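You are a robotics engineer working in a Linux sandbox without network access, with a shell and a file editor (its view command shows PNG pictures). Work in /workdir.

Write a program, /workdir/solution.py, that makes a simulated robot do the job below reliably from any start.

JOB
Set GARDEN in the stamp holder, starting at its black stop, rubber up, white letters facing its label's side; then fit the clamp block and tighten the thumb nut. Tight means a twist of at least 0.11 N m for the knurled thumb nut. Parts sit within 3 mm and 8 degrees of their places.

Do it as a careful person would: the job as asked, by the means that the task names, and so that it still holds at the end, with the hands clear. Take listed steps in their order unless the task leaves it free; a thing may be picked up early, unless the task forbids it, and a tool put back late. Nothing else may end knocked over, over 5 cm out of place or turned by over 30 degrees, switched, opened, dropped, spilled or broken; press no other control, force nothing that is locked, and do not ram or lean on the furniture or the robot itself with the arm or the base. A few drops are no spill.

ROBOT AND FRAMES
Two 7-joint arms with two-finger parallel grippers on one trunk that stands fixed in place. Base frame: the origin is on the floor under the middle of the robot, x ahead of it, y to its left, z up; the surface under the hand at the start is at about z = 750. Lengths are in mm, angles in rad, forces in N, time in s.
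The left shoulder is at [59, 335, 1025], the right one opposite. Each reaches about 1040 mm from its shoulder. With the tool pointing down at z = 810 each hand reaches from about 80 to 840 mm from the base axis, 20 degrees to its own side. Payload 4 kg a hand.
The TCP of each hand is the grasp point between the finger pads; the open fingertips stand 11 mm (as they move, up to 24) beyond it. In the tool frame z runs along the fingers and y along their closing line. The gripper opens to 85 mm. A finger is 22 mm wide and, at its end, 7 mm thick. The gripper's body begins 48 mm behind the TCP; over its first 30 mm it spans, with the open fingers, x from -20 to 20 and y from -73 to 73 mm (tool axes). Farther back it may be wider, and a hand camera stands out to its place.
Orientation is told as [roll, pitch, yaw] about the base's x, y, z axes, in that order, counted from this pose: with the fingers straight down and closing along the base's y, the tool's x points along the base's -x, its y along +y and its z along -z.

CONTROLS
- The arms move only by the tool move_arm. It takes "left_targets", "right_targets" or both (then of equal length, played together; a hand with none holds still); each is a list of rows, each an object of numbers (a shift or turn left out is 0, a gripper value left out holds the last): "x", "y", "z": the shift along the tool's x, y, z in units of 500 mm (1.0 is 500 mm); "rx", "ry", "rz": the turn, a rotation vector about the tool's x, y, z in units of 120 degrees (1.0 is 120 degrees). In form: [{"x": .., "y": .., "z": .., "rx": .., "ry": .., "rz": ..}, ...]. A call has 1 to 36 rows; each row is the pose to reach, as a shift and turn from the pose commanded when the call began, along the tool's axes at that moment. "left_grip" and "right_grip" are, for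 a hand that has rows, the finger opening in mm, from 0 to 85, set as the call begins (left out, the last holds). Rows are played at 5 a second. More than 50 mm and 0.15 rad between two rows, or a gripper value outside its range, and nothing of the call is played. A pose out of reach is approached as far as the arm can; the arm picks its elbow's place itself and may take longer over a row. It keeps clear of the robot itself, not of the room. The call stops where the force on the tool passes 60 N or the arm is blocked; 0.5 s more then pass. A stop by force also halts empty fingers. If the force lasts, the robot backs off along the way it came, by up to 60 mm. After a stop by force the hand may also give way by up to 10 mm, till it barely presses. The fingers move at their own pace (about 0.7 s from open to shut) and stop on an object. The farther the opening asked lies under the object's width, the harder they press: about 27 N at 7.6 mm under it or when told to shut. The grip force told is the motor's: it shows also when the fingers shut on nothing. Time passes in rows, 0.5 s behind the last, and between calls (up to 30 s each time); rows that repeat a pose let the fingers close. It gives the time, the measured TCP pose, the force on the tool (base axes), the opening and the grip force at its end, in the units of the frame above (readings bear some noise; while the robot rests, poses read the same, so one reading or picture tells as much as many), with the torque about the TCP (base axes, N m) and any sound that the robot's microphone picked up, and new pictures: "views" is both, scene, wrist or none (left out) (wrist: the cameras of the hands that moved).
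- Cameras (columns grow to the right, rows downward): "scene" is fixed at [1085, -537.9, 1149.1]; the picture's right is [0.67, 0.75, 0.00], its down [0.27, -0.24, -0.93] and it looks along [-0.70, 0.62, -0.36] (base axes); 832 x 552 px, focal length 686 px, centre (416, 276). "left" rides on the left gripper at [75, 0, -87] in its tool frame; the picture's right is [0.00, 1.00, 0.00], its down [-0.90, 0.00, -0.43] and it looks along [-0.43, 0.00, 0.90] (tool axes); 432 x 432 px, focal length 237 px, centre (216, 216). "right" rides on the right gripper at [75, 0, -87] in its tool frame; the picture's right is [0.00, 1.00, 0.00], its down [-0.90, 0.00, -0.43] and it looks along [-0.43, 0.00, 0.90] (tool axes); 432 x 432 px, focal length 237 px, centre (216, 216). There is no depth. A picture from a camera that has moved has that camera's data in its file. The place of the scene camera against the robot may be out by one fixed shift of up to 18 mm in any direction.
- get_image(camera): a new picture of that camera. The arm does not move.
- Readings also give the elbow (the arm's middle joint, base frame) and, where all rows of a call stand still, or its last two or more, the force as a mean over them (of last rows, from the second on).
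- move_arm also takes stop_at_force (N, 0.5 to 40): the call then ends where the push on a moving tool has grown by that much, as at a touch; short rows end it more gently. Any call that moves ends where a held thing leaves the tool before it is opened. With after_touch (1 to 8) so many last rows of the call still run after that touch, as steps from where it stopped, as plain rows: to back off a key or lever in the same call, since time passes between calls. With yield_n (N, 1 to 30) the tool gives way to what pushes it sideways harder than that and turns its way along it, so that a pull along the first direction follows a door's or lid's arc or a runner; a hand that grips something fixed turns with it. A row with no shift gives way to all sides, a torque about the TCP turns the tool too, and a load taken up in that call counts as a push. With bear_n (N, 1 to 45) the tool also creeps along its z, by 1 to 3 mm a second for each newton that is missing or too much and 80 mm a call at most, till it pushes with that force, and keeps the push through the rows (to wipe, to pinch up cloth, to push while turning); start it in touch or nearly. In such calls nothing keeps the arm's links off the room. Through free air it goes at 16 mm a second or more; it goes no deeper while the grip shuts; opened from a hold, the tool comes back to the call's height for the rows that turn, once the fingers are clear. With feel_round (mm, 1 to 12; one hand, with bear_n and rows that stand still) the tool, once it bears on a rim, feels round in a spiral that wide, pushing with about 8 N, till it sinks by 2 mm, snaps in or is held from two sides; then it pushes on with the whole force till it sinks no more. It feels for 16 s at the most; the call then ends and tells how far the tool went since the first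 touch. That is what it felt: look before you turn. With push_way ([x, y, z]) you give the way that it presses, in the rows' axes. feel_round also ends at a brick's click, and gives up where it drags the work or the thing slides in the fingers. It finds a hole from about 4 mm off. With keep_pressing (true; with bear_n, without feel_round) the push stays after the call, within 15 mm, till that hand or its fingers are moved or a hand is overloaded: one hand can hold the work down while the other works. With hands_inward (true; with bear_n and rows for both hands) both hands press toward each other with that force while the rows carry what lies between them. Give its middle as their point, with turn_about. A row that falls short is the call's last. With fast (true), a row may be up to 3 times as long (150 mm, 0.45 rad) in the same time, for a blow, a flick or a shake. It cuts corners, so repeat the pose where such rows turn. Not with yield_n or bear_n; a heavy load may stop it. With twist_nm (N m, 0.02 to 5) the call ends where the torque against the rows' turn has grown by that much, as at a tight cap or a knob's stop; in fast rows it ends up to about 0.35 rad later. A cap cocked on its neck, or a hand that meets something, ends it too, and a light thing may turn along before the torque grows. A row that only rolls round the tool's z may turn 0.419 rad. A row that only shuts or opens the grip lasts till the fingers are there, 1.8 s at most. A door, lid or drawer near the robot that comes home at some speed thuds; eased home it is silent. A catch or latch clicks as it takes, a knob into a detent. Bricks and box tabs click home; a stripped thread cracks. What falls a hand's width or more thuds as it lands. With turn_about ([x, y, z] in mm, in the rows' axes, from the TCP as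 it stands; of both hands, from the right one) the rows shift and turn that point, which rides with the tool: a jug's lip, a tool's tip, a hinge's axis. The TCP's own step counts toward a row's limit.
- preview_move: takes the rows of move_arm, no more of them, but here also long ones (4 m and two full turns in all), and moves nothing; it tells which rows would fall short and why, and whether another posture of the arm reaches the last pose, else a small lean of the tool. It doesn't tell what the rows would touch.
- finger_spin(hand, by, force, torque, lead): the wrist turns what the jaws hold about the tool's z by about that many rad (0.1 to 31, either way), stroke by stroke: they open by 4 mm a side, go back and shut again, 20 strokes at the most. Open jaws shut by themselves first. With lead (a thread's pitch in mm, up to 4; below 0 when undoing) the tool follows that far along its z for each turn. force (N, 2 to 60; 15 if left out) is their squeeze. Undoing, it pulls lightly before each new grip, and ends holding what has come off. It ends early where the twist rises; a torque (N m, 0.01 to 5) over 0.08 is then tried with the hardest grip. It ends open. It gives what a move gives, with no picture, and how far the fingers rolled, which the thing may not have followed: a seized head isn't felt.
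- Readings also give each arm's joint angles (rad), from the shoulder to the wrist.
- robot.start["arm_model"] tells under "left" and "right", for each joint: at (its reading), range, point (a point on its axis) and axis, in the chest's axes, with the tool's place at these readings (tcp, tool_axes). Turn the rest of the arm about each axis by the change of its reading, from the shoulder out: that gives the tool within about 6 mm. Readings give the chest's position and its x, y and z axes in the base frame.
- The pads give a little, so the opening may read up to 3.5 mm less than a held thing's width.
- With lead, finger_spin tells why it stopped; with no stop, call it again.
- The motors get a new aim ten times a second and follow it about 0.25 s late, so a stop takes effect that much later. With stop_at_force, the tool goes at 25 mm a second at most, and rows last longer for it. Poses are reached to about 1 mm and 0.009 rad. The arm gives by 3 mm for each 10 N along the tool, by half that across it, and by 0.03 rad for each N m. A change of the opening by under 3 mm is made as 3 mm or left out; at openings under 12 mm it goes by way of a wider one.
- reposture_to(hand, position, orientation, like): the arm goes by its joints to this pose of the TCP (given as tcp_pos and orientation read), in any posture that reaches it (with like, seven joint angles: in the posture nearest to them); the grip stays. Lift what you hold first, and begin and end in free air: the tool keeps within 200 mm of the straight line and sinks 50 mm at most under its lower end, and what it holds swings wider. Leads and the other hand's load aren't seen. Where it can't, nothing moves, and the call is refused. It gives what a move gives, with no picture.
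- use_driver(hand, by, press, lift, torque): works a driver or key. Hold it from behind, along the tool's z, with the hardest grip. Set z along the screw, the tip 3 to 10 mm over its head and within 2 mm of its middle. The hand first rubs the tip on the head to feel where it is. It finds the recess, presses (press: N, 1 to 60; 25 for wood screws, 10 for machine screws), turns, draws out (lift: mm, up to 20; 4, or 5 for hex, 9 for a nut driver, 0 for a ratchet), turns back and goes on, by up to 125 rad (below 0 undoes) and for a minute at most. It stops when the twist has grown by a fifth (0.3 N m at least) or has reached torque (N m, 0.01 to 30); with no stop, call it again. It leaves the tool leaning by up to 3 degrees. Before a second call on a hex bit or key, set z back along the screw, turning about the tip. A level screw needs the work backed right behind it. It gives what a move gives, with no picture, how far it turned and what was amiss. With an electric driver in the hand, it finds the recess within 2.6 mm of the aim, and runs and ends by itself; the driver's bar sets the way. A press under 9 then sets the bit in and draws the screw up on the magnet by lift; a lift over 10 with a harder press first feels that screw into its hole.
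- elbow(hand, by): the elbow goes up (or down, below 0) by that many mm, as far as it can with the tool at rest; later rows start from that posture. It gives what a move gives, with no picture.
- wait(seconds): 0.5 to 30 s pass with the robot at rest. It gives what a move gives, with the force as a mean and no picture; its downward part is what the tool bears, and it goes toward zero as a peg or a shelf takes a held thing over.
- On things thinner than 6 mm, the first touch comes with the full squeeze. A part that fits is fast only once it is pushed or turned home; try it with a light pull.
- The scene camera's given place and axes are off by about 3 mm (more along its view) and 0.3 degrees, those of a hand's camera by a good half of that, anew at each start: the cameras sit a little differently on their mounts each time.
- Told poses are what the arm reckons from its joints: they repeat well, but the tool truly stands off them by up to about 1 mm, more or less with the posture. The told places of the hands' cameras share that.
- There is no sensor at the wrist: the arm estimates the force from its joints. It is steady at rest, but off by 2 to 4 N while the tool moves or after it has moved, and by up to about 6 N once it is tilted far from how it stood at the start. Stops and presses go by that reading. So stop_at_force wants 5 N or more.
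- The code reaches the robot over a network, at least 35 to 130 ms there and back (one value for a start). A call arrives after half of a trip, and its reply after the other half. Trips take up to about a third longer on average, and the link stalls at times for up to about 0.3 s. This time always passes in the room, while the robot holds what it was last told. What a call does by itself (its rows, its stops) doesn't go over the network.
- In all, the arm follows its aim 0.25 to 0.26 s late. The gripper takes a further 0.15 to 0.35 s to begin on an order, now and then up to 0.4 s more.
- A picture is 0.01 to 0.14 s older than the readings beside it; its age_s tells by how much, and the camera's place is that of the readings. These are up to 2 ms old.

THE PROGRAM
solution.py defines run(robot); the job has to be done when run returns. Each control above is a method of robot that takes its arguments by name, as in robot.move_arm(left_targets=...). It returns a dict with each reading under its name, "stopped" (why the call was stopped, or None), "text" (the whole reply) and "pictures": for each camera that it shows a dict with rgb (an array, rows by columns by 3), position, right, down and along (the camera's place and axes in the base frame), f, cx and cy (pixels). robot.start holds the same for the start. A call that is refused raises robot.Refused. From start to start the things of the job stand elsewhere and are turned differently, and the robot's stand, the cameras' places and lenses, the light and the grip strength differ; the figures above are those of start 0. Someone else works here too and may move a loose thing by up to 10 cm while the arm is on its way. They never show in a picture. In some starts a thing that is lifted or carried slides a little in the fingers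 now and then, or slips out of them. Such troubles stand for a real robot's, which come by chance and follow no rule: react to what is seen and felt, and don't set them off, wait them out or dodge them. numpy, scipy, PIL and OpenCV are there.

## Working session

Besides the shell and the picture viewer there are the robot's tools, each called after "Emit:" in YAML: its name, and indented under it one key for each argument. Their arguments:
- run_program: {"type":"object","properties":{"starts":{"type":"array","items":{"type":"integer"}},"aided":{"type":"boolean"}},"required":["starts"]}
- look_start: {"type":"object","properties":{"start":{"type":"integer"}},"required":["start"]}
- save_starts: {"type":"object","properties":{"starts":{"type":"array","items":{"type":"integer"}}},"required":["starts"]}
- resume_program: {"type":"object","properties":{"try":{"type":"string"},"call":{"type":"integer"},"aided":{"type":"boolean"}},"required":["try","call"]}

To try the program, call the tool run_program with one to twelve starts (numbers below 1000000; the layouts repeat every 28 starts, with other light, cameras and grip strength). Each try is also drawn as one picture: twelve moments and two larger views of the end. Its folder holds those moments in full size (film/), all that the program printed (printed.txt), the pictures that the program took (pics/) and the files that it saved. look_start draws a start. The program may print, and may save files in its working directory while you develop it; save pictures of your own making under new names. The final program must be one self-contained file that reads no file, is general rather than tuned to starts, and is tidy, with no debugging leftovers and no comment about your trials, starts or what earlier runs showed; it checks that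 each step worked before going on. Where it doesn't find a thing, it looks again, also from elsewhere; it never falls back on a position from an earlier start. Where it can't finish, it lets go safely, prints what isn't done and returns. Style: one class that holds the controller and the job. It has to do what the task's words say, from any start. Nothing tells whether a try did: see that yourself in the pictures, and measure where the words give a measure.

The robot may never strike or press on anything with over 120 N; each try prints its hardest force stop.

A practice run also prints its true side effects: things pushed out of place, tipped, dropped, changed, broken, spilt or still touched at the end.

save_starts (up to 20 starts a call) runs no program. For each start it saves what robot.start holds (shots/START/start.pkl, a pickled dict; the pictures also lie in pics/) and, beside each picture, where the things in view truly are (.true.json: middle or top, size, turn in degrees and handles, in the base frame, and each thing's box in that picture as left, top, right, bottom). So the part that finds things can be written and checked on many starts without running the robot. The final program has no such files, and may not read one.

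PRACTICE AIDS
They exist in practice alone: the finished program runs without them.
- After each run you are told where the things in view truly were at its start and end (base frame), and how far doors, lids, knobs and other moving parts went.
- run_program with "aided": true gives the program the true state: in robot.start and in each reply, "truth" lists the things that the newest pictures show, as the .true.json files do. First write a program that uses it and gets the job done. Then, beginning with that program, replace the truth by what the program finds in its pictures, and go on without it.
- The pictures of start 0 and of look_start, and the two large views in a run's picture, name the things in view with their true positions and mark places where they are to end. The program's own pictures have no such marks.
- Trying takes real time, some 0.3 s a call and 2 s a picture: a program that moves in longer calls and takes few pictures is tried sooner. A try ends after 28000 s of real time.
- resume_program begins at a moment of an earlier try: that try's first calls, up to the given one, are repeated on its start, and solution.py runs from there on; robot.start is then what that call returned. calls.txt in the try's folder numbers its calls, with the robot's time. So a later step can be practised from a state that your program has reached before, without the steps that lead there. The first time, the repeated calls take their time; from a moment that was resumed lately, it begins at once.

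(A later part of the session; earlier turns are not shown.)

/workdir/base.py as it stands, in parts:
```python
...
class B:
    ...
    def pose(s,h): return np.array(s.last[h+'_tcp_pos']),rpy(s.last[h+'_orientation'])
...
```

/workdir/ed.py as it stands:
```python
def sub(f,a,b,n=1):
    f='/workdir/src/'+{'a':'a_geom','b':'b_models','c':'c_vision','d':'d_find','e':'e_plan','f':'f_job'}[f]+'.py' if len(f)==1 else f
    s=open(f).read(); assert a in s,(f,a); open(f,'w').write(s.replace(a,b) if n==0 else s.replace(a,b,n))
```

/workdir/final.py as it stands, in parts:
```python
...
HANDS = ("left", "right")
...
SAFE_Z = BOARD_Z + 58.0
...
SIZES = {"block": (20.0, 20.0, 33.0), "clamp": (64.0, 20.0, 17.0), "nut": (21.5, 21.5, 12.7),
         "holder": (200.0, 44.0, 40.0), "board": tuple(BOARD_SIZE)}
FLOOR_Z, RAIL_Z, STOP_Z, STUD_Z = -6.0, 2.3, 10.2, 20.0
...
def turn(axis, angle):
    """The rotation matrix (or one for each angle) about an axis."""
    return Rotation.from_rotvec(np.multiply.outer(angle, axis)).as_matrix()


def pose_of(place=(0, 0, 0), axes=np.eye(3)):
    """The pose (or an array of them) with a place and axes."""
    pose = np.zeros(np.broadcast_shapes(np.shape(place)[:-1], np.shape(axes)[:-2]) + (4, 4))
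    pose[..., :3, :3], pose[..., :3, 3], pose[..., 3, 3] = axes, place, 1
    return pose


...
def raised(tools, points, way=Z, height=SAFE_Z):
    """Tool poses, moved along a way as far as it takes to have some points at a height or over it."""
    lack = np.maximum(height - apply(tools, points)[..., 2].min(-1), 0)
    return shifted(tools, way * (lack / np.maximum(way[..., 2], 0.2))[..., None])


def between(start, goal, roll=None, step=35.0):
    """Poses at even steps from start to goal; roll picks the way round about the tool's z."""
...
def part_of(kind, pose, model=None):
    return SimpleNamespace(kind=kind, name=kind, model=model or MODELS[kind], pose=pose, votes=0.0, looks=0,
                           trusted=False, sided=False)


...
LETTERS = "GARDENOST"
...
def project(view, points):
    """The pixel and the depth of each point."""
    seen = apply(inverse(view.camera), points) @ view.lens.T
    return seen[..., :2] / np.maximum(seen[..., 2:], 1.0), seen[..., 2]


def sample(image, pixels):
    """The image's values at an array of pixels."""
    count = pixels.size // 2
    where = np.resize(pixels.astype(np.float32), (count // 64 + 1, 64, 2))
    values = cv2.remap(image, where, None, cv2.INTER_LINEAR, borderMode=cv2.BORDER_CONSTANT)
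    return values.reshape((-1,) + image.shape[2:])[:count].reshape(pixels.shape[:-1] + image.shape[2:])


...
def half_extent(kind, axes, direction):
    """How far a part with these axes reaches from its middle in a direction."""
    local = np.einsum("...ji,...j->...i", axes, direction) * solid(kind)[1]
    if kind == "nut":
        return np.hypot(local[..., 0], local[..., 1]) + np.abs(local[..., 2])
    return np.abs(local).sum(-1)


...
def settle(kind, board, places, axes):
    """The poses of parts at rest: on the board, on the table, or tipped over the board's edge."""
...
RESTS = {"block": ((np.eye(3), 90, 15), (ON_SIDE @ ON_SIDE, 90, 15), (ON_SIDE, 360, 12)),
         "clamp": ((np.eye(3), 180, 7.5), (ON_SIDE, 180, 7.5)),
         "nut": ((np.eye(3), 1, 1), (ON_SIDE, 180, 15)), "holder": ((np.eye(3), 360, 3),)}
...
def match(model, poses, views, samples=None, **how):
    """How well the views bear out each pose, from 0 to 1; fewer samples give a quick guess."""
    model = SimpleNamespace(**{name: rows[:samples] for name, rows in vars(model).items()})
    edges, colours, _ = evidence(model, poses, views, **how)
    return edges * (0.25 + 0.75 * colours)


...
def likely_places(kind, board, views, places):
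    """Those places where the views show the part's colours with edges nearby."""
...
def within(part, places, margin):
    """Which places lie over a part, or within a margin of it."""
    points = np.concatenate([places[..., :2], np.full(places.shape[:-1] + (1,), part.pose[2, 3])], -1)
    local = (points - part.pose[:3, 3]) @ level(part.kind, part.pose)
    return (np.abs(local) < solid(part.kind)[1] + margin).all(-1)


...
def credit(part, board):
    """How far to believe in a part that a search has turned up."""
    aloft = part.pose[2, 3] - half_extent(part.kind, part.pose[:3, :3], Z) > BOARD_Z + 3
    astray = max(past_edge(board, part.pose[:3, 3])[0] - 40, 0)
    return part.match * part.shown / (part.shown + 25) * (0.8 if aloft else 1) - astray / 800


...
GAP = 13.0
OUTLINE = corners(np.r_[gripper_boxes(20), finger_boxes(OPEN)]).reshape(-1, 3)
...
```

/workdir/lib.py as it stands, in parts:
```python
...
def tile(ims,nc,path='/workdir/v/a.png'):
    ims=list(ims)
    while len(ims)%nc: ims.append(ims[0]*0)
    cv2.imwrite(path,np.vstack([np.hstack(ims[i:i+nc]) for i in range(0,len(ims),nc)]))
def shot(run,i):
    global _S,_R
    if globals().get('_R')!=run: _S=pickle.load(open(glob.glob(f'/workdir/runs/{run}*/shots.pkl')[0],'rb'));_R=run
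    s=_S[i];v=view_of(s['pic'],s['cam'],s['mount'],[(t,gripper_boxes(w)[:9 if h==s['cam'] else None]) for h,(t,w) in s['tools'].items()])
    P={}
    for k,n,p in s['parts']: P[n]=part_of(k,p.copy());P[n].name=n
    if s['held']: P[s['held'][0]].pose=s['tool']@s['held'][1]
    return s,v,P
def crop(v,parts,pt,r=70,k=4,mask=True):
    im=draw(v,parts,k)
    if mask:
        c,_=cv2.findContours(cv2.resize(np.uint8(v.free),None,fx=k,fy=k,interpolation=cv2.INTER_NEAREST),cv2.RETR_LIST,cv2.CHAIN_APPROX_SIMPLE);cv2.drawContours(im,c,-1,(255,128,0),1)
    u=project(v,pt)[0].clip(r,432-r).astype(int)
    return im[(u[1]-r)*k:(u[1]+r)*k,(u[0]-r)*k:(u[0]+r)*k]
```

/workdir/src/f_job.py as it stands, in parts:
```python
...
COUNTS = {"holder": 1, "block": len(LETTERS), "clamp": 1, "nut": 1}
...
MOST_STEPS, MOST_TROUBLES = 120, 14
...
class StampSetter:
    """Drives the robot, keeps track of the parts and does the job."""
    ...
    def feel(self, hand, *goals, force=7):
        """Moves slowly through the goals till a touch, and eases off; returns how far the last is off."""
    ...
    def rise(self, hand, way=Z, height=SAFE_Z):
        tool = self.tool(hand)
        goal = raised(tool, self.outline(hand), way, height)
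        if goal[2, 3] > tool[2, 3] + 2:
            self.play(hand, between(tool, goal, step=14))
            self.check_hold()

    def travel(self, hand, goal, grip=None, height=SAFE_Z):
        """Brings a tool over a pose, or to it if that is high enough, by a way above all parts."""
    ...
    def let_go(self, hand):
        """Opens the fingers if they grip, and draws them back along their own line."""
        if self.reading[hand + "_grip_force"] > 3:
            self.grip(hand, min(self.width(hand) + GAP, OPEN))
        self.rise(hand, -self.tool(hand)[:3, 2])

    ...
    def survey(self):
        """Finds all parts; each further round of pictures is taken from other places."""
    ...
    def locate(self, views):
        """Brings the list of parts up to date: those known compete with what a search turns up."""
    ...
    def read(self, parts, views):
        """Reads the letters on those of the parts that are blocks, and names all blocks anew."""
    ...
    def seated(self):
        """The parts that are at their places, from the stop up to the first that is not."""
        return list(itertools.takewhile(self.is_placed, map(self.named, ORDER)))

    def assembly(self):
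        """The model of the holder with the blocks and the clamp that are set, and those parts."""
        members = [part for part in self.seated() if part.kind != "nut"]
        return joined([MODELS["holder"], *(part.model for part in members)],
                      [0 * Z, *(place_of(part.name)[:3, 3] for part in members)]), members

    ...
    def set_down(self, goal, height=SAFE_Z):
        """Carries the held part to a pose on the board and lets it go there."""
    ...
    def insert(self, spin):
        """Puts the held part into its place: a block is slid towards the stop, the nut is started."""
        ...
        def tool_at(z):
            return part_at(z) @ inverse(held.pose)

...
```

```bash
cd /workdir; cat dev.py x2.py build.sh lg; cat lib.py; ls runs | tail -20; wc -l runs/025*/log.txt
```

```text
# ---- development wrapper
import pickle, time, traceback, os
np.set_printoptions(precision=2, suppress=True, linewidth=200)
_KIND={'letter':'block','clamp':'clamp','knurled':'nut','stamp':'holder'}
class Dev(StampSetter):
    def __init__(s, robot):
        if 'arm_model' not in robot.start or not robot.start.get('pictures') or 'scene' not in robot.start['pictures']:
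            st=pickle.load(open('/workdir/shots/%d/start.pkl'%RESUME_START,'rb'))
            robot.start['arm_model']=st['arm_model'];robot.start['pictures']=st['pictures']
        s.f=open('log.txt','w');s.shots=[];s.truth={};s.events=[];s.quiet=False
        super().__init__(robot)
    def log(s,*a):
        print('%6.1f'%s.reading['t'],*a,file=s.f,flush=True)
    def ev(s,t): s.events.append(t)
    def err(s,p):
        t=s.truth.get(p.name)
        return '' if t is None else 'TRUTH d=%s yaw %.1f/%s tilt %s'%((p.pose[:3,3]-t['centre']).round(1),np.degrees(np.arctan2(p.pose[1,0],p.pose[0,0])),t['yaw'],t['tilt'])
    def play(s,hand,poses,grip=None,**o):
        r=super().play(hand,poses,grip,**o);R=s.reading
        e=untwist(inverse(poses[-1])@s.tool(hand))
        snd=[l for l in R['text'].split('\n') if 'sound' in l or 'hear' in l]
        if not r or 'bear_n' in o or 'stop_at_force' in o or grip==0 or snd:
            s.log('   play',hand[0],len(poses),'ok' if r else 'SHORT','err',e[:3].round(1),e[3:].round(3).tolist(),'F',R[hand+'_wrist_force'],'w',R[hand+'_width'],(R['stopped'] or '')[:110],'' if r or R['stopped'] else R[hand+'_joint angles'],*snd)
        return r
    def picture(s,hand):
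        v=super().picture(hand)
        for t in s.reading.get('truth',[]):
            n=t['name'].split();k=_KIND.get(n[0])
            if k: s.truth[n[1].upper() if k=='block' else k]=t
        s.shots.append(dict(cam=hand,pic=s.reading['pictures'][hand],tool=s.tool(hand),width=s.width(hand),mount=s.mounts[hand].copy(),t=s.reading['t'],truth=dict(s.truth),
            parts=[(p.kind,p.name,p.pose.copy()) for p in s.parts],board=s.board.pose,held=s.held and (s.held.part.name,s.held.pose.copy()),tools={h:(s.tool(h),s.width(h)) for h in HANDS}))
        return v
    def locate(s,views):
        t=time.process_time();s.quiet=True;super().locate(views);s.quiet=False
        s.log('locate %.0fs shots..%d'%(time.process_time()-t,len(s.shots)-1),[untwist(m).round(3).tolist() for m in s.mounts.values()])
        for p in s.parts: s.log('    ',p.name,p.pose[:3,3].round(1),'up',p.pose[2,:3].round(2),'m%.2f n%.0f c%.2f'%(p.match,p.shown,credit(p,s.board.pose)) if hasattr(p,'match') else '','sure %.1f %.1f'%(p.sure_letter,p.sure_turn) if p.kind=='block' else '',s.err(p))
    def refit(s,p,*v):
        b=p.pose;r=super().refit(p,*v);d=untwist(inverse(b)@p.pose)
        if not s.quiet: s.log('  refit',p.name,'shot',len(s.shots)-1,'m%.2f n%.0f'%(p.presence,p.shown),'moved',d[:3].round(1),'%.3f'%d[5],s.err(p))
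        return r
    def sight_in(s):
        b=s.held.pose.copy()
        try: super().sight_in()
        finally:
            p=s.held.part;seen=inverse(s.tool(s.held.hand))@p.pose
            s.log('  inhand',p.name,'m%.2f n%.0f'%(p.presence,p.shown),'shift',(seen-b)[:3,3].round(2),'rot',untwist(seen@inverse(b))[3:].round(3).tolist(),'w',s.width(s.held.hand),s.err(p))
    def take(s,p,m):
        ln=lambda t:round(np.degrees(np.arccos(np.clip(-t[2,2],-1,1))))
        e=getattr(m,'end',m.start)
        s.log('TAKE',p.name,m.hand,'lean',ln(m.start@m.grasp),ln(e@m.grasp),'w',m.width,'to',e[:3,3].round(),'last',getattr(m,'last',''),'cost %.1f'%getattr(m,'cost',0));s.ev(p.name[:2]+m.hand[0]);super().take(p,m)
    def inspect(s,b):
        s.log('INSPECT',b.name,'%.1f %.1f'%(b.sure_letter,b.sure_turn));s.ev('?'+b.name);super().inspect(b);s.log('   ->',b.name,'%.1f %.1f'%(b.sure_letter,b.sure_turn))
    def spin(s,hand,a,t):
        r=super().spin(hand,a,t)
        R=s.reading;s.log('  spin',R[hand+'_tcp_pos'],R[hand+'_wrist_force'],R[hand+'_ft_torque'],' | '.join(l[:300] for l in R['text'].split('\n') if not l.startswith(('left','right','chest','t:'))));return r
    def free_hands(s):
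        import sys
        e=sys.exc_info()[1];s.log('TROUBLE',e,'' if isinstance(e,Trouble) else traceback.format_exc());s.ev('!');super().free_hands()
    def proofread(s):
        s.log('PROOF');super().proofread();s.log('   ->',[(p.name,'%.0f/%.0f'%(p.sure_letter,p.sure_turn)) for p in s.seated() if p.kind=='block'])
RESUME_START=6
MOST_TROUBLES=7
def run(robot):
    d=Dev(robot)
    try: d.work()
    except Exception: print(traceback.format_exc()[-900:])
    finally:
        print(' '.join(d.events));d.log('END',' '.join(d.events));pickle.dump(d.shots,open('shots.pkl','wb'))

import random
class Drop(Dev):
    """Opens the fingers on purpose now and then."""
    def __init__(s,robot):
        super().__init__(robot);s.rng=random.Random(int(robot.start['left_tcp_pos'][0]*10));s.left=6;s.n=None
    def take(s,p,m):
        s.n=None;super().take(p,m)
        if s.left and getattr(m,'last',False) and p.name in ORDER[2:] and s.rng.random()<(.55 if p.kind=='block' else .7): s.n=s.rng.choice([1,1,2,2,3]);s.armed=False
    def sight_in(s):
        s.armed=True;s.maybe();super().sight_in();s.maybe()
    def maybe(s):
        if s.n is None or not s.held: return
        s.n-=1
        if s.n==0:
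            s.n=None;s.left-=1;h=s.held.hand;T=s.tool(h);a=s.rng.uniform(0,6.28)
            G=shifted(T,np.array([np.cos(a),np.sin(a),0])*s.rng.uniform(0,25)*(T[2,3]>838))
            StampSetter.play(s,h,between(T,G));s.log('DROP',s.held.part.name,(inverse(s.named('holder').pose)@G@s.held.pose)[:3,3].round());s.ev('v')
            StampSetter.play(s,h,np.array([G,G]),40);s.held,hd=None,s.held;s.rise(h,Z,SAFE_Z+20);s.grip(h,0);s.held=hd;s.check_hold()
MOST_TROUBLES=14
Dev=Drop
#!/bin/bash
cd /workdir; cat src/[a-f]_*.py > final.py; if [ "$1" = final ]; then cp final.py solution.py; else cat final.py dev.py $1 > solution.py; fi; python3 -c "import solution" && wc -l final.py
#!/bin/bash
sed -E 's/stopped in row.*changed by as much.*/(force)/; s/ +/ /g' /workdir/runs/$1/log.txt | awk -v a=$2 -v b=$3 '$1+0>=a && $1+0<=b' | grep -E "${4:-.}" | cut -c1-190
import pickle,glob,time,sys
for f in ('a_geom','b_models','c_vision','d_find','e_plan'): exec(compile(open(f'/workdir/src/{f}.py').read(),f,'exec'))
np.set_printoptions(precision=2,suppress=True,linewidth=170)
def load(path,idx=None):
    S=pickle.load(open(path if isinstance(path,str) else f'/workdir/data/{path}.pkl','rb'))
    if idx is not None: S=[S[i] for i in idx]
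    V=[view_of(s['pic'],s['cam'],np.eye(4),[(s['tool'],gripper_boxes(s['width'])[:9])]) for s in S]
    return S,V
KIND={'letter':'block','clamp':'clamp','knurled':'nut','stamp':'holder','green':'board'}
def true_parts(truth):
    out={}
    for n,t in truth.items():
        k=KIND.get(n.split()[0])
        if k and ('board' not in n or 'craft' in n) and (k!='board' or 'board' in n):
            p=part_of(k,pose_of(t['centre'],turn(Z,np.radians(t['yaw']))));p.tilt=t['tilt'];p.name=n.split()[1].upper() if k=='block' else k;p.true=p.pose.copy();out[p.name]=p
    return out
def draw(view,parts,k=2):
    im=cv2.resize(view.rgb[...,::-1].clip(0,255).astype(np.uint8),None,fx=k,fy=k,interpolation=cv2.INTER_CUBIC)
    for p in parts:
        m=edge_matches(p,view,parts,1.5)
        if m is None: continue
        for u,w in zip(project(view,m[0])[0],m[3]): cv2.circle(im,tuple(((u+.5)*k-.5).round().astype(int)),1 if k>2 else 0,(0,255,255) if w>.5 else (255,0,255),-1)
    return im
def tile(ims,nc,path='/workdir/v/a.png'):
    ims=list(ims)
    while len(ims)%nc: ims.append(ims[0]*0)
    cv2.imwrite(path,np.vstack([np.hstack(ims[i:i+nc]) for i in range(0,len(ims),nc)]))
def shot(run,i):
    global _S,_R
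    if globals().get('_R')!=run: _S=pickle.load(open(glob.glob(f'/workdir/runs/{run}*/shots.pkl')[0],'rb'));_R=run
    s=_S[i];v=view_of(s['pic'],s['cam'],s['mount'],[(t,gripper_boxes(w)[:9 if h==s['cam'] else None]) for h,(t,w) in s['tools'].items()])
    P={}
    for k,n,p in s['parts']: P[n]=part_of(k,p.copy());P[n].name=n
    if s['held']: P[s['held'][0]].pose=s['tool']@s['held'][1]
    return s,v,P
def crop(v,parts,pt,r=70,k=4,mask=True):
    im=draw(v,parts,k)
    if mask:
        c,_=cv2.findContours(cv2.resize(np.uint8(v.free),None,fx=k,fy=k,interpolation=cv2.INTER_NEAREST),cv2.RETR_LIST,cv2.CHAIN_APPROX_SIMPLE);cv2.drawContours(im,c,-1,(255,128,0),1)
    u=project(v,pt)[0].clip(r,432-r).astype(int)
    return im[(u[1]-r)*k:(u[1]+r)*k,(u[0]-r)*k:(u[0]+r)*k]
021_start1
021_start19
021_start26
021_start3
021_start5
021_start8
022_start3
023_start1
024_start35
024_start41
024_start43
024_start44
024_start45
024_start48
024_start50
024_start51
025_start34
025_start38
025_start40
025_start46
   241 runs/025_start34/log.txt
   524 runs/025_start38/log.txt
   501 runs/025_start40/log.txt
   537 runs/025_start46/log.txt
  1803 total
```

```bash
cd /workdir; ./lg 025_start38 0 9999 'TAKE|TROUBLE|DROP|PROOF|INSPECT| nut ' | tail -70
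```

```text
 64.5 nut [ 528. -191.8 765.4] up [0. 0. 1.] m0.55 n160 c0.48 TRUTH d=[-0. 0.2 0.4] yaw 4.9/93.0 tilt 0
 64.5 TAKE G right lean 15 15 w 20.0 to [597. 25. 776.] last False cost 2.0
 106.8 TAKE G left lean 0 0 w 20.0 to [652. 99. 789.] last True cost 0.0
 137.3 TAKE A left lean 0 0 w 20.0 to [655. 79. 789.] last True cost 0.4
 161.4 TAKE R right lean 15 15 w 20.0 to [597. 25. 776.] last False cost 1.9
 188.1 TAKE R left lean 0 0 w 20.0 to [657. 59. 789.] last True cost 0.0
 206.0 DROP R [-81. -10. 55.]
 210.1 TROUBLE the R is not in the fingers 
 269.9 nut [ 528.3 -191.5 765.5] up [0. 0. 1.] m0.59 n105 c0.48 TRUTH d=[0.3 0.5 0.5] yaw 4.9/93.0 tilt 0
 269.9 TAKE R right lean 35 55 w 20.0 to [581. 135. 776.] last False cost 3.4
 320.2 TAKE R left lean 0 0 w 20.0 to [657. 59. 789.] last True cost 0.0
 340.6 DROP R [-75. 8. 54.]
 344.3 TROUBLE the R is not in the fingers 
 388.5 nut [ 528.1 -191.9 765.4] up [0. 0. 1.] m0.51 n108 c0.41 TRUTH d=[0.1 0.1 0.4] yaw 4.9/93.0 tilt 0
 388.5 TAKE R left lean 0 0 w 20.0 to [612. 174. 769.] last False cost 4.4
 441.5 TAKE R right lean 35 55 w 20.0 to [581. 135. 776.] last False cost 2.7
 471.7 TAKE R left lean 0 0 w 20.0 to [657. 59. 789.] last True cost 0.0
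 501.9 TAKE D right lean 0 0 w 20.0 to [660. 39. 789.] last True cost 1.4
 525.9 DROP D [-14. -1. 22.]
 529.9 TROUBLE the D is not in the fingers 
 597.0 nut [ 528.1 -191.8 765.5] up [0. 0. 1.] m0.57 n157 c0.49 TRUTH d=[0.1 0.2 0.5] yaw 4.9/93.0 tilt 0
 597.0 TAKE D left lean 1 0 w 20.0 to [660. 39. 789.] last True cost 0.5
 650.1 TAKE E left lean 0 0 w 20.0 to [661. 19. 789.] last True cost 0.4
 660.0 DROP E [-32. 21. 54.]
 663.7 TROUBLE the E is not in the fingers 
 722.1 nut [ 528.5 -191.8 765.5] up [0. 0. 1.] m0.60 n104 c0.49 TRUTH d=[0.5 0.2 0.5] yaw 4.9/93.0 tilt 0
 722.1 INSPECT E 5.0 1.3
 768.3 INSPECT E 4.7 0.8
 776.0 TAKE E left lean 15 15 w 33.0 to [560. 126. 769.] last False cost 5.6
 801.2 INSPECT E 4.5 0.5
 810.5 INSPECT E 4.5 0.5
 821.5 TAKE E right lean 35 55 w 20.0 to [560. 126. 776.] last False cost 3.1
 857.0 INSPECT E 4.5 1.2
 873.6 TAKE E left lean 0 0 w 20.0 to [662. 20. 789.] last True cost 0.4
 898.8 TAKE N left lean 15 15 w 20.0 to [597. 25. 776.] last False cost 2.4
 920.4 TAKE N right lean 0 0 w 20.0 to [664. -1. 789.] last True cost 0.5
 953.9 PROOF
 966.8 TAKE clamp right lean 0 0 w 20.0 to [668. -42. 781.] last True cost 0.2
 987.4 DROP clamp [109. 19. 46.]
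 990.8 TROUBLE the clamp is not in the fingers 
1034.3 nut [ 528.2 -191.8 765.5] up [0. 0. 1.] m0.49 n103 c0.40 TRUTH d=[0.2 0.2 0.5] yaw 4.9/93.0 tilt 0
1034.3 TAKE clamp right lean 35 35 w 20.0 to [596. -35. 768.] last False cost 3.2
1081.3 TAKE clamp right lean 0 0 w 20.0 to [669. -43. 781.] last True cost 0.2
1093.2 DROP clamp [137. -1. 47.]
1096.9 TROUBLE the clamp is not in the fingers 
1163.2 nut [ 528. -191.7 765.6] up [0. 0. 1.] m0.56 n159 c0.48 TRUTH d=[-0. 0.3 0.6] yaw 4.9/93.0 tilt 0
1163.2 TAKE clamp right lean 0 0 w 20.0 to [669. -43. 781.] last True cost 0.2
1219.0 TAKE nut right lean 0 0 w 21.5 to [669. -42. 796.] last True cost 0.4
1222.1 refit nut shot 135 m0.64 n47 moved [ 0.5 -0.6 -0. ] 0.000 TRUTH d=[ 0.5 -0.3 0.6] yaw 4.9/93.0 tilt 0
1228.6 TROUBLE the nut is not in the fingers 
1290.5 nut [ 524.2 -183.5 765.6] up [ 0.01 -0. 1. ] m0.66 n113 c0.54 TRUTH d=[0.2 0.5 0.6] yaw 64.9/87.0 tilt 0
1290.5 TAKE nut right lean 0 0 w 21.5 to [669. -43. 796.] last True cost 0.4
1323.5 refit nut shot 148 m0.63 n47 moved [-0.2 -0. -0. ] -0.000 TRUTH d=[0.2 0.2 0.5] yaw 64.9/87.0 tilt 0
1329.6 TROUBLE the nut is not in the fingers 
1470.9 nut [ 837.4 -291.4 761.1] up [0.22 0.87 0.44] m0.35 n77 c0.21 TRUTH d=[ 715.4 -255.4 615.1] yaw -13.9/-74.0 tilt 180
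1470.9 TAKE nut right lean 30 35 w 21.5 to [594. -85. 765.] last False cost 4.1
1504.5 refit nut shot 171 m0.25 n49 moved [0. 0. 0.] 0.000 TRUTH d=[ 715.4 -255.4 615.1] yaw -13.9/-74.0 tilt 180
1504.5 TROUBLE the nut is not where it was 
1564.7 nut [639.4 84.7 785.8] up [-0.01 0.83 0.55] m0.43 n39 c0.21 TRUTH d=[517.4 120.7 639.8] yaw 95.7/-74.0 tilt 180
1564.7 TROUBLE there is no way to take hold of the nut 
1821.5 TROUBLE not all parts are to be seen 
2076.2 TROUBLE not all parts are to be seen 
2333.8 TROUBLE not all parts are to be seen 
2589.8 TROUBLE not all parts are to be seen 
```

```bash
cd /workdir; ./lg 025_start38 1218 1235; ./lg 025_start38 1290.4 1345 | grep -v ' up '; ls -d /workdir/*/ ; ls runs/025_start38 | head -20
```

```text
1219.0 refit holder shot 134 m0.64 n182 moved [-0.2 -0.1 0. ] 0.001 TRUTH d=[ 0.8 -0.1 -0.1] yaw -83.4/-83.0 tilt 0
1219.0 refit clamp shot 134 m0.67 n35 moved [0.3 0. 0. ] 0.005 TRUTH d=[ 0.1 -0.5 0.2] yaw -83.1/97.0 tilt 0
1219.0 TAKE nut right lean 0 0 w 21.5 to [669. -42. 796.] last True cost 0.4
1222.1 refit nut shot 135 m0.64 n47 moved [ 0.5 -0.6 -0. ] 0.000 TRUTH d=[ 0.5 -0.3 0.6] yaw 4.9/93.0 tilt 0
1225.4 play r 13 ok err [-0.4 0.5 -0. ] [0.004, 0.0, -0.003] F [-0.3, -0.5, 1.1] w 33.2 
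1226.8 play r 1 ok err [ 0.1 0. -0.4] [0.0, 0.002, -0.0] F [-0.1, -0.1, 1.7] w 20.4 
1228.6 play r 5 SHORT err [-0.5 -0.6 -0.2] [-0.002, -0.0, -0.0] F [0.1, 0.5, -2.7] w 0.0 stopped in row 5 (right hand): the held thing left the tool; the commanded pose is now the measured o
1228.6 TROUBLE the nut is not in the fingers 
1290.5 locate 37s shots..147 [[0.86, 0.791, -4.4, 0.001, -0.001, 0.002], [0.03, -0.844, 2.668, -0.002, -0.001, 0.005]]
1290.5 TAKE nut right lean 0 0 w 21.5 to [669. -43. 796.] last True cost 0.4
1323.5 refit nut shot 148 m0.63 n47 moved [-0.2 -0. -0. ] -0.000 TRUTH d=[0.2 0.2 0.5] yaw 64.9/87.0 tilt 0
1326.8 play r 13 ok err [ 0.3 -0.4 0.4] [0.0, -0.004, -0.001] F [0.6, -1.0, 1.3] w 35.2 
1328.0 play r 1 ok err [ 0. 0.1 -0.3] [-0.0, -0.0, 0.0] F [0.4, -1.1, 1.6] w 20.4 
1329.6 play r 5 SHORT err [-0.3 -0.6 -0.7] [0.0, 0.002, -0.002] F [0.2, -1.6, -1.4] w 0.0 stopped in row 5 (right hand): the held thing left the tool; the commanded pose is now the measured 
1329.6 TROUBLE the nut is not in the fingers 
1330.8 play r 1 ok err [ 0. -0.1 0.1] [0.0, -0.002, -0.0] F [0.1, -1.6, -1.4] w 12.8 heard: thud
/workdir/bak/
/workdir/data/
/workdir/pics/
/workdir/runs/
/workdir/shots/
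/workdir/src/
/workdir/start0/
/workdir/v/
calls.txt
film
film.png
log.txt
pics
printed.txt
shots.pkl
solution.py
```

```bash
cd /workdir; grep -B3 -h "not in the fingers" runs/02[14]*/log.txt | sed -E 's/ +/ /g' | cut -c1-170; grep -c "left the tool" runs/0*/log.txt | grep -v ':0'
```

```text
 97.9 play l 10 ok err [-0.1 -0.1 0.2] [0.0, -0.0, 0.003] F [0.3, 0.5, 0.7] w 32.8 
 99.1 play l 1 ok err [ 0. -0.1 -0.2] [-0.0, 0.0, -0.0] F [0.4, 0.5, 0.9] w 20.0 
 102.3 play l 4 SHORT err [-0.6 -0.1 0.7] [0.002, -0.002, -0.002] F [0.4, -0.2, 0.1] w 0.0 stopped in row 4 (left hand): the held thing left the tool; the commanded pose 
 102.3 TROUBLE the G is not in the fingers 
--
 242.2 play l 15 ok err [-0.5 -0.5 0.6] [-0.007, -0.007, -0.004] F [0.1, 1.5, 0.9] w 32.8 
 243.8 play l 1 ok err [-0.3 0.2 -0.6] [-0.001, 0.0, -0.002] F [0.6, 1.7, 0.9] w 20.0 
 247.3 play l 21 SHORT err [32. 4.6 21.1] [-0.133, -0.321, 1.881] F [0.0, 1.7, 0.0] w 0.0 stopped in row 8 (left hand): the held thing left the tool; the commanded pose i
 247.3 TROUBLE the G is not in the fingers 
--
 443.1 play l 11 ok err [-0.2 -0.2 -0.2] [0.004, -0.002, -0.003] F [-0.4, 1.5, 1.0] w 32.8 
 444.4 play l 1 ok err [-0.1 -0. -0. ] [-0.002, 0.0, 0.008] F [0.3, 2.3, 0.9] w 20.0 
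 446.3 play l 5 SHORT err [-0.1 -0.1 -0.2] [-0.0, 0.0, -0.0] F [-0.5, 1.0, 0.7] w 0.0 stopped in row 5 (left hand): the held thing left the tool; the commanded pose is no
 446.3 TROUBLE the R is not in the fingers 
--
 576.5 play r 21 ok err [ 0.5 -1. -0.3] [-0.001, -0.001, -0.003] F [-1.3, -1.6, -1.0] w 33.2 
 577.6 play r 1 ok err [-0.2 0.3 0.3] [0.0, 0.0, 0.0] F [-1.7, -1.6, -0.1] w 20.0 
 584.8 play r 23 SHORT err [ 1.1 4. -1.7] [0.0, -0.03, 0.236] F [-0.7, -2.7, 2.1] w 0.0 stopped in row 10 (right hand): the held thing left the tool; the commanded pose i
 584.8 TROUBLE the R is not in the fingers 
--
 684.2 play l 13 ok err [ 0.7 -0.4 -0.1] [0.005, 0.003, 0.002] F [-0.8, 0.4, 1.9] w 33.3 
 685.5 play l 1 ok err [ 0. -0. -0.1] [0.0, 0.0, -0.0] F [-0.8, 0.3, 2.2] w 20.4 
 688.5 play l 7 SHORT err [78.7 72.4 0.5] [0.001, 0.005, -0.136] F [-1.0, 0.5, -0.4] w 0.0 stopped in row 4 (left hand): the held thing left the tool; the commanded pose 
 688.5 TROUBLE the nut is not in the fingers 
runs/024_start35/log.txt:4
runs/024_start44/log.txt:1
runs/025_start38/log.txt:2
runs/025_start46/log.txt:1
```

```bash
cd /workdir; ./lg 025_start46 0 1300 'TAKE|TROUBLE|DROP|PROOF|INSPECT|inhand' | head -70; echo; ./lg 025_start34 0 9999 'TAKE|TROUBLE|DROP|PROOF|INSPECT'
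```

```text
 71.3 TAKE G left lean 0 0 w 20.0 to [621. 5. 789.] last True cost 0.1
 109.4 inhand G m0.51 n39 shift [ 2.95 -0.32 0.3 ] rot [0.0, -0.008, -0.0] w 20.0 TRUTH d=[0.2 2. 3.9] yaw 87.5/87.0 tilt 1
 109.4 TROUBLE the G has shifted in the fingers 
 170.7 TAKE G right lean 0 0 w 20.0 to [621. 5. 789.] last True cost 0.0
 205.3 inhand G m0.65 n39 shift [-0.63 -0.25 0.03] rot [0.001, 0.002, -0.001] w 20.0 TRUTH d=[-0.6 0.1 -0.2] yaw 87.6/87.0 tilt 0
 209.4 inhand G m0.59 n39 shift [-0.07 -0.29 0.17] rot [0.001, 0.018, -0.001] w 20.0 TRUTH d=[-1. 0. -0.4] yaw 87.4/87.0 tilt 0
 216.2 TAKE A left lean 0 0 w 20.0 to [622. 23. 789.] last True cost 0.0
 239.5 inhand A m0.55 n39 shift [ 2.2 -0.5 0.22] rot [-0.001, -0.001, 0.0] w 20.0 TRUTH d=[0.2 1.3 1.5] yaw 87.6/88.0 tilt 0
 243.6 inhand A m0.60 n39 shift [ 0.39 0.2 -0.06] rot [0.001, -0.002, -0.001] w 20.0 TRUTH d=[-0.6 1.7 1.6] yaw 87.7/88.0 tilt 0
 251.0 TAKE R left lean 15 15 w 20.0 to [685. 117. 776.] last False cost 1.9
 272.8 TAKE R left lean 0 0 w 20.0 to [623. 45. 789.] last True cost 0.0
 283.2 inhand R m0.56 n39 shift [ 1.21 -0.54 0.06] rot [0.001, 0.009, -0.001] w 20.0 TRUTH d=[0. 2.8 1.8] yaw 87.2/87.0 tilt 1
 287.4 inhand R m0.61 n39 shift [-0.28 -0.13 -0.19] rot [0.001, 0.051, -0.0] w 20.0 TRUTH d=[-0.6 2.5 2.4] yaw 87.7/88.0 tilt 1
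 295.8 TAKE D left lean 0 0 w 20.0 to [624. 64. 789.] last True cost 0.5
 310.8 inhand D m0.64 n39 shift [-0.21 -0.03 0.26] rot [0.001, -0.007, -0.0] w 20.0 TRUTH d=[-0.4 1. -0.4] yaw 87.7/87.0 tilt 0
 314.9 inhand D m0.41 n34 shift [-0.55 0.29 0.06] rot [0.001, 0.046, 0.0] w 20.0 TRUTH d=[-0. 2. 0.] yaw 87.1/87.0 tilt 1
 321.9 TAKE E left lean 0 0 w 20.0 to [587. 228. 776.] last False cost 1.9
 344.7 TAKE E left lean 0 0 w 20.0 to [625. 82. 789.] last True cost 0.0
 358.5 inhand E m0.46 n39 shift [ 1.82 -0.56 0.15] rot [0.0, -0.011, -0.0] w 20.0 TRUTH d=[-0.6 1.7 2.7] yaw 87.7/88.0 tilt 1
 362.6 inhand E m0.57 n39 shift [-0.14 -0.11 0.08] rot [0.001, 0.041, -0.0] w 20.0 TRUTH d=[-0.8 1.7 2.3] yaw 87.7/88.0 tilt 1
 369.8 TAKE N left lean 0 0 w 20.0 to [626. 102. 789.] last True cost 0.0
 386.2 DROP N [-24. -7. 54.]
 389.6 TROUBLE the N is not in the fingers 
 428.5 INSPECT N 5.3 0.1
 473.7 INSPECT N 5.4 0.1
 488.9 TAKE N left lean 15 15 w 33.0 to [525. 89. 769.] last False cost 5.4
 512.2 INSPECT N 5.3 0.1
 526.1 INSPECT N 5.6 0.4
 543.3 TAKE N right lean 35 55 w 20.0 to [555. 139. 776.] last False cost 2.8
 562.7 TROUBLE the fingers did not get the N 
 635.2 INSPECT N 4.5 1.2
 671.9 INSPECT N 4.7 0.9
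 683.2 TAKE N right lean 55 35 w 20.0 to [555. 119. 776.] last False cost 2.7
 719.0 TAKE N left lean 0 0 w 20.0 to [626. 101. 789.] last True cost 0.0
 738.6 inhand N m0.50 n39 shift [ 0.22 -0.32 -0.02] rot [0.002, -0.034, -0.001] w 20.0 TRUTH d=[-0.3 1.2 -0.3] yaw 87.5/87.0 tilt 0
 739.6 DROP N [-5. -1. 54.]
 743.5 TROUBLE the N is not in the fingers 
 798.8 TAKE N left lean 13 0 w 33.0 to [555. 139. 769.] last True cost 3.7
 851.9 TAKE E left lean 22 0 w 20.0 to [625. 82. 789.] last True cost 0.9
 866.2 inhand E m0.52 n39 shift [ 1.08 -0.45 0.22] rot [0.001, 0.074, -0.001] w 20.0 TRUTH d=[-0.1 1.4 2.8] yaw 87.7/88.0 tilt 3
 870.9 inhand E m0.56 n39 shift [ 0.65 -0.14 0.07] rot [0.0, 0.011, 0.0] w 20.0 TRUTH d=[0. 3.1 2.4] yaw 87.3/87.0 tilt 3
 878.9 TAKE N left lean 0 0 w 33.0 to [555. 129. 769.] last False cost 4.6
 904.7 TAKE N right lean 35 55 w 20.0 to [555. 129. 776.] last False cost 2.7
 931.9 TROUBLE the N is not in the fingers 
 978.6 TAKE N left lean 35 55 w 20.0 to [555. 119. 776.] last False cost 3.2
1033.7 TAKE N left lean 0 0 w 20.0 to [623. 101. 789.] last True cost 0.0
1048.4 inhand N m0.57 n39 shift [ 1.36 -0.14 -0.01] rot [-0.0, -0.031, 0.0] w 20.0 TRUTH d=[-0.3 1.4 -0.3] yaw 87.5/87.0 tilt 0
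1049.6 DROP N [-19. 5. 55.]
1053.6 TROUBLE the N is not in the fingers 
1113.2 INSPECT N 4.8 0.0
1150.1 TROUBLE the N is not where it was 

 60.5 TAKE G right lean 0 0 w 20.0 to [651. -8. 789.] last True cost 1.3
 103.2 TAKE A right lean 0 0 w 20.0 to [652. -29. 789.] last True cost 0.5
 126.5 TAKE R right lean 0 0 w 20.0 to [651. -49. 789.] last True cost 0.2
 152.2 TAKE D right lean 0 0 w 20.0 to [651. -68. 789.] last True cost 0.1
 164.9 DROP D [-43. -4. 55.]
 168.7 TROUBLE the D has shifted in the fingers 
 245.3 INSPECT R 3.1 1.4
 287.0 TAKE R right lean 15 0 w 20.0 to [650. -48. 789.] last True cost 1.3
 308.5 TAKE D right lean 0 0 w 20.0 to [651. -68. 789.] last True cost 0.5
 335.2 TAKE E right lean 0 0 w 20.0 to [651. -88. 790.] last True cost 0.3
 355.8 TAKE N left lean 0 0 w 20.0 to [576. -82. 776.] last False cost 1.7
 383.8 TAKE N right lean 0 0 w 20.0 to [ 651. -108. 790.] last True cost 0.0
 413.8 PROOF
 424.1 TAKE clamp right lean 0 0 w 20.0 to [ 651. -153. 782.] last True cost 0.1
 440.0 DROP clamp [63. 0. 33.]
 443.7 TROUBLE the clamp is not in the fingers 
 485.3 TAKE clamp right lean 5 0 w 20.0 to [ 651. -152. 782.] last True cost 0.8
 551.1 TAKE nut right lean 26 0 w 21.5 to [ 651. -152. 797.] last True cost 0.2
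 622.7 TAKE holder left lean 25 25 w 44.0 to [648. -92. 779.] last cost 0.0
 830.5 PROOF
```

```bash
cd /workdir; grep -H ' up ' runs/02[2-5]*/log.txt | awk '{t=$NF; if ((t>8&&t<82)||(t>98&&t<172)) print}' | sed -E 's/ +/ /g; s/runs.//; s/.log.txt//' | cut -c1-170 | head -20; grep -H locate runs/025_start4[06]/log.txt | cut -c1-62 | tr '\n' ';' | sed 's/runs.025_start//g; s/.log.txt//g; s/ \+/ /g' | cut -c1-1500; cat p9.py | head -30
```

```text
024_start44: 69.8 clamp [719.6 -36.4 765.1] up [-0.15 0.29 0.94] m0.47 n167 c0.41 TRUTH d=[ 0.6 -0.4 0.1] yaw 64.7/65.0 tilt 19
024_start44: 223.3 clamp [719.1 -36.5 765.2] up [-0.15 0.29 0.94] m0.49 n154 c0.42 TRUTH d=[ 0.1 -0.5 0.2] yaw 64.9/65.0 tilt 19
024_start44: 408.6 clamp [719.6 -35.9 765.1] up [-0.15 0.29 0.94] m0.65 n119 c0.53 TRUTH d=[0.6 0.1 0.1] yaw 64.1/65.0 tilt 19
024_start45: 69.1 clamp [ 724.5 -202.5 765.5] up [-0.16 0.25 0.95] m0.59 n204 c0.52 TRUTH d=[-0.5 1.5 -0.5] yaw 58.7/58.0 tilt 17
024_start45: 446.7 clamp [ 724.4 -202.7 765.6] up [-0.16 0.25 0.95] m0.60 n153 c0.52 TRUTH d=[-0.6 1.3 -0.4] yaw 58.8/59.0 tilt 17
025_start34: 60.5 nut [ 515.7 -393.5 761. ] up [0.07 0.43 0.9 ] m0.50 n138 c0.42 TRUTH d=[ 0.7 -2.5 0. ] yaw 6.5/-2.0 tilt 26
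025_start34: 245.3 R [647. -50.6 792. ] up [0. 0.26 0.97] m0.57 n154 c0.39 sure 3.1 1.4 TRUTH d=[ 0. -1.6 -0. ] yaw -89.4/-90.0 tilt 15
025_start34: 245.3 nut [ 515.2 -393.6 761. ] up [0.07 0.43 0.9 ] m0.56 n149 c0.48 TRUTH d=[ 0.2 -2.6 -0. ] yaw 6.4/-2.0 tilt 26
025_start34: 485.3 nut [ 515.3 -393.4 761. ] up [0.06 0.43 0.9 ] m0.46 n175 c0.40 TRUTH d=[ 0.3 -2.4 -0. ] yaw 6.7/-2.0 tilt 26
025_start46: 798.8 N [632.6 128.1 790.2] up [-0.13 0.9 0.41] m0.57 n136 c0.38 sure 5.2 1.5 TRUTH d=[-0.4 1.1 0.2] yaw 104.5/104.0 tilt 66
025_start46: 798.8 E [624.4 87.3 791.9] up [-0.36 0.07 0.93] m0.51 n138 c0.35 sure 5.2 4.2 TRUTH d=[-0.6 1.3 -0.1] yaw 90.1/88.0 tilt 21
40: 65.0 locate 21s shots..9 [[1.865, 0;40: 214.3 locate 33s shots..31 [[1.865, ;40: 362.9 locate 32s shots..47 [[1.865, ;40: 476.1 locate 22s shots..59 [[1.865, ;40: 572.8 locate 30s shots..73 [[1.865, ;40: 640.6 locate 59s shots..85 [[1.865, ;40: 731.0 locate 85s shots..95 [[1.865, ;40: 821.5 locate 29s shots..107 [[1.865,;40: 891.1 locate 62s shots..119 [[1.865,;40: 982.0 locate 86s shots..129 [[1.865,;40:1071.4 locate 32s shots..141 [[1.865,;40:1139.9 locate 59s shots..153 [[1.865,;40:1231.2 locate 81s shots..163 [[1.865,;40:1321.0 locate 32s shots..175 [[1.865,;40:1390.4 locate 60s shots..187 [[1.865,;40:1480.5 locate 86s shots..197 [[1.865,;40:1566.7 locate 23s shots..209 [[1.865,;40:1628.9 locate 47s shots..221 [[1.865,;40:1719.4 locate 65s shots..231 [[1.865,;40:1807.0 locate 27s shots..243 [[1.865,;40:1872.5 locate 55s shots..255 [[1.865,;40:1963.4 locate 77s shots..265 [[1.865,;40:2050.2 locate 27s shots..277 [[1.865,;40:2115.8 locate 52s shots..289 [[1.865,;40:2204.8 locate 70s shots..299 [[1.865,;40:2293.0 locate 30s shots..311 [[1.865,;40:2362.3 locate 57s shots..323 [[1.865,;40:2451.4 locate 78s shots..333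 [[1.865,;40:2538.3 locate 28s shots..345 [[1.865,;40:2606.2 locate 55s shots..357 [[1.865,;40:2698.5 locate 71s shots..367 [[1.865,;40:2786.5 locate 29s shots..379 [[1.865,;40:2853.9 locate 54s shots..391 [[1.865,;40:2943.6 locate 80s shots..401 [[1.865,;46: 71.3 locate 20s shots..9 [[-0.096, ;46: 170.7 locate 23s shots..23 [[-0.096,;46: 428.5 locate 31s shots
from lib import *
D=pickle.load(open('data/inhand.pk','rb'))
plays=[eval(a) for a in sys.argv[1:]]
R=[]
for run,i,n,first,s,P in D:
    if not first: continue
    v=view_of(s['pic'],s['cam'],s['mount'],[]);v.free[:]=1;row=[]
    t=np.array(s['truth'][n]['centre'])+(0,0,0.3);A=s['tool'][:3,:3]
    row.append((P[n].pose[:3,3]-t)@A)
    for pl in plays:
        p=part_of(P[n].kind,P[n].pose.copy());fit(p,[v],[q for q in P.values() if q is not P[n]],pl,A);row.append((p.pose[:3,3]-t)@A)
    R.append((P[n].kind,row))
    if abs(np.array(row)[:,2]).max()>1.8: print(run,i,n,*np.round(row,1))
for k in ('block','clamp','nut'):
    a=np.array([r for kk,r in R if kk==k]);print(k,len(a),'mean',*a.mean(0),'sd',*a.std(0))
```

```bash
cd /workdir; cp -r src bak/src_025; cat ed.py; cat > /tmp/e1.py <<'EOF'
import sys; sys.path.insert(0,'/workdir')
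from ed import sub
sub('d','''def search(kind, model, board, views, places, others, count):
    """Up to so many separate parts of a kind near the places, fitted and ranked by their match."""
    holders = [other for other in others if other.kind == "holder"]
    on_holder = places[within(holders[0], places, 0)] if holders else places[:0]
    places = likely_places(kind, board, views, places)
    axes = np.concatenate([turn(Z, np.radians(np.arange(0, span, step))) @ rest
                           for rest, span, step in RESTS[kind]])
    if not len(places):
        return []
    poses = [settle(kind, board, places.repeat(len(axes), 0), np.tile(axes, (len(places), 1, 1)))]
    for holder, floor in itertools.product(holders, (FLOOR_Z, RAIL_Z)):
        heights = holder.pose[2, 3] + floor + half_extent(kind, axes, Z)
        middles = np.c_[on_holder, np.zeros(len(on_holder))][:, None] + heights[:, None] * Z
        poses.append(pose_of(middles, axes).reshape(-1, 4, 4))
''','''def top_of(part):
    return part.pose[2, 3] + half_extent(part.kind, part.pose[:3, :3], Z)


def search(kind, model, board, views, places, ledges, others, count):
    """Up to so many separate parts of a kind near the places, fitted and ranked by their match.

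    They may rest on the board, on the table or on one of the ledges, each a part and a height.
    """
    likely = likely_places(kind, board, views, places)
    axes = np.concatenate([turn(Z, np.radians(np.arange(0, span, step))) @ rest
                           for rest, span, step in RESTS[kind]])
    if not len(likely):
        return []
    poses = [settle(kind, board, likely.repeat(len(axes), 0), np.tile(axes, (len(likely), 1, 1)))]
    for bearer, height in ledges:
        spots = np.insert(places[within(bearer, places, 0)], 2, height, 1)
        poses.append(pose_of(spots[:, None] + half_extent(kind, axes, Z)[:, None] * Z, axes).reshape(-1, 4, 4))
''')
sub('f','''        found = []
        for kind, count in COUNTS.items():''','''        found, ledges = [], []
        for kind, count in COUNTS.items():''')
sub('f','''search(kind, model, board, views, places, found, count + 4)''','''search(kind, model, board, views, places, ledges, found, count + 4)''')
sub('f','''                found = [holder]
''','''                found = [holder]
            if kind == "holder" and found:
                ledges = [(found[0], found[0].pose[2, 3] + z) for z in (FLOOR_Z, RAIL_Z)]
                ledges += [(part, top_of(part)) for part in self.assembly()[1]]
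''')
sub('f','''        self.surveys, self.checked, self.tight = 0, False, False
''','''        self.surveys, self.lost, self.checked, self.tight = 0, True, False, False
''')
sub('f','''    def play(self, hand, poses, grip=None, **options):''','''    def above(self, hand, tools, way=Z, height=None):
        """Tool poses, moved along a way till the hand and its load are over a height, or else over all parts.

        While the parts' places are in doubt, a block may stand on top of the others.
        """
        tops = [top_of(part) + 10 for part in self.parts if not self.holds(part)]
        clear = max([SAFE_Z + self.lost * SIZES["block"][2], *tops])
        return raised(tools, self.outline(hand), way, height or clear)

    def play(self, hand, poses, grip=None, **options):''')
sub('f','''    def outline(self, hand):''','''    def holds(self, part):
        return self.held is not None and self.held.part is part

    def outline(self, hand):''')
sub('f','''    def rise(self, hand, way=Z, height=SAFE_Z):
        tool = self.tool(hand)
        goal = raised(tool, self.outline(hand), way, height)''','''    def rise(self, hand, way=Z, height=None):
        tool = self.tool(hand)
        goal = self.above(hand, tool, way, height)''')
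sub('f','''    def travel(self, hand, goal, grip=None, height=SAFE_Z):''','''    def travel(self, hand, goal, grip=None, height=None):''')
sub('f','''        arm, outline = self.arms[hand], self.outline(hand)
''','''        arm = self.arms[hand]
''')
sub('f','''raised(between(self.tool(hand), goal, roll), outline, Z, height), grip)''','''self.above(hand, between(self.tool(hand), goal, roll), Z, height), grip)''')
sub('f','''                and not (self.held and part is self.held.part) and within''','''                and not self.holds(part) and within''')
sub('f','''self.travel(hand, raised(part.pose @ grasp, OUTLINE, back), move.width + GAP)''','''self.travel(hand, self.above(hand, part.pose @ grasp, back), move.width + GAP)''')
sub('f','''self.feel(hand, raised(tool, OUTLINE, back), tool, force=8)''','''self.feel(hand, self.above(hand, tool, back), tool, force=8)''')
sub('f','''    def set_down(self, goal, height=SAFE_Z):''','''    def set_down(self, goal, height=None):''')
sub('f','''self.feel(held.hand, raised(tool, self.outline(held.hand), Z, height), shifted''','''self.feel(held.hand, self.above(held.hand, tool, Z, height), shifted''')
sub('f','''over = raised(tool_at(rest), self.outline(hand))''','''over = self.above(hand, tool_at(rest))''')
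sub('f','''way = raised(between(self.tool(move.hand), move.end @ move.grasp, step=8), self.outline(move.hand), Z, low)''','''way = self.above(move.hand, between(self.tool(move.hand), move.end @ move.grasp, step=8), Z, low)''')
sub('f','''.min() > 2 else SAFE_Z)''','''.min() > 2 else None)''')
sub('f','''self.feel(turner, raised(tool, OUTLINE), tool)''','''self.feel(turner, self.above(turner, tool), tool)''')
sub('f','''        self.held = None
        for hand in HANDS:
            self.let_go(hand)
''','''        self.held, self.lost = None, True
        for hand in HANDS:
            self.let_go(hand)
''')
sub('f','''        lost, troubles = True, 0
        for _ in range(MOST_STEPS):
            try:
                if lost:
                    self.survey()
                    lost = False
                self.step()''','''        troubles = 0
        for _ in range(MOST_STEPS):
            try:
                if self.lost:
                    self.survey()
                    self.lost = False
                self.step()''')
sub('f','''                lost, troubles = True, troubles + 1
''','''                troubles += 1
''')
EOF
python3 /tmp/e1.py; ./build.sh x2.py; grep -n "DROP\|TROUBLE" runs/025_start40/log.txt | head; grep -n "" runs/025_start40/calls.txt | sed -n 1,3p | cut -c1-200; grep locate runs/025_start46/log.txt | cut -c1-32 | sed -n 7,10p
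```

```text
def sub(f,a,b,n=1):
    f='/workdir/src/'+{'a':'a_geom','b':'b_models','c':'c_vision','d':'d_find','e':'e_plan','f':'f_job'}[f]+'.py' if len(f)==1 else f
    s=open(f).read(); assert a in s,(f,a); open(f,'w').write(s.replace(a,b) if n==0 else s.replace(a,b,n))
1658 final.py
48: 152.6 DROP R [-76.  -6.  55.]
50: 156.3 TROUBLE the R is not in the fingers 
81: 318.1 DROP R [-34.  -1.  23.]
83: 321.9 TROUBLE the R is not in the fingers 
105: 410.1 DROP R [-35.  -0.  22.]
107: 413.9 TROUBLE the R is not in the fingers 
128: 510.9 DROP R [-71.   4.  55.]
130: 514.8 TROUBLE the R is not in the fingers 
167: 731.0 TROUBLE not all parts are to be seen 
204: 982.0 TROUBLE not all parts are to be seen 
1:1 5.9 s move_arm
2:2 8.8 s move_arm
3:3 11.6 s move_arm
1113.2 locate 26s shots..129 [[-
1211.3 locate 34s shots..143 [[-
1283.5 locate 60s shots..155 [[-
1378.8 locate 77s shots..165 [[-
```

```bash
cd /workdir; cat > p10.py <<'EOF'
from lib import *
exec(open('src/f_job.py').read())
def relocate(run,a,b):
    s,v,P=shot(run,a);S=StampSetter.__new__(StampSetter);S.held=None;S.doubted=[];S.lost=True
    S.board=part_of('board',s['board']);S.parts=list(P.values());S.mounts=None
    for p in S.seated(): p.trusted=True
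    for p in S.parts:
        if p.kind=='block': p.votes=np.zeros((8,9));p.votes[0,LETTERS.index(p.name)]=4
    V=[shot(run,i)[1] for i in range(a,b+1)];T=shot(run,b)[0]['truth'];t=time.process_time();S.locate(V)
    print(run,a,b,'%.0fs'%(time.process_time()-t),len(S.parts),' '.join('%s%s'%(p.name[:2],'' if np.linalg.norm(p.pose[:3,3]-T[p.name]['centre'])<2.5 and p.pose[2,3]<800 else '(z%.0f c%.2f d%.1f)'%(p.pose[2,3],credit(p,S.board.pose),np.linalg.norm(p.pose[:3,3]-T[p.name]['centre']))) for p in S.parts))
for a in sys.argv[1:]:
    r,i,j=a.split(',');relocate(r,int(i),int(j))
EOF
export OMP_NUM_THREADS=1; (python3 p10.py 025_start40,64,73 025_start40,98,107 025_start40,22,31 & python3 p10.py 025_start46,120,129 025_start46,134,143 025_start38,138,147; wait)
```

```text
025_start40 64 73 23s 12 ho E N O T D S G A R(z825 c0.29 d6.5) cl nu
025_start40 98 107 23s 12 ho E O N T D S G A R(z823 c0.23 d2.1) cl nu
025_start40 22 31 23s 12 ho E O N T D R A G S cl nu
025_start46 120 129 23s 12 ho O S T G A E N(z822 c0.49 d0.4) R D cl nu
025_start46 134 143 24s 12 ho T O A S E N(z822 c0.45 d0.4) G R D cl nu
025_start38 138 147 28s 12 ho O T N E S R D G A cl nu
```

```bash
cd /workdir; export OMP_NUM_THREADS=1; cat > /tmp/v.py <<'EOF'
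import sys; sys.path.insert(0,'/workdir')
from lib import *
ims=[]
for i in list(range(64,74))+list(range(98,108)):
    s,v,P=shot('025_start40',i);t=shot('025_start40',73)[0]['truth']['R']
    u,d=project(v,np.array(t['centre']))
    if d>40 and (u>20).all() and (u<412).all() and sample(v.free,u[None])[0]>.5: ims.append(crop(v,[],np.array(t['centre']),50,2,False))
print(t,len(ims));tile(ims,5)
EOF
python3 /tmp/v.py
```

```text
{'name': 'letter r block', 'centre': [649.0, -54.0, 822.0], 'size': [20.0, 20.0, 33.0], 'yaw': -81.0, 'tilt': 0, 'foot_top_z': [806.0, 839.0]} 4
```

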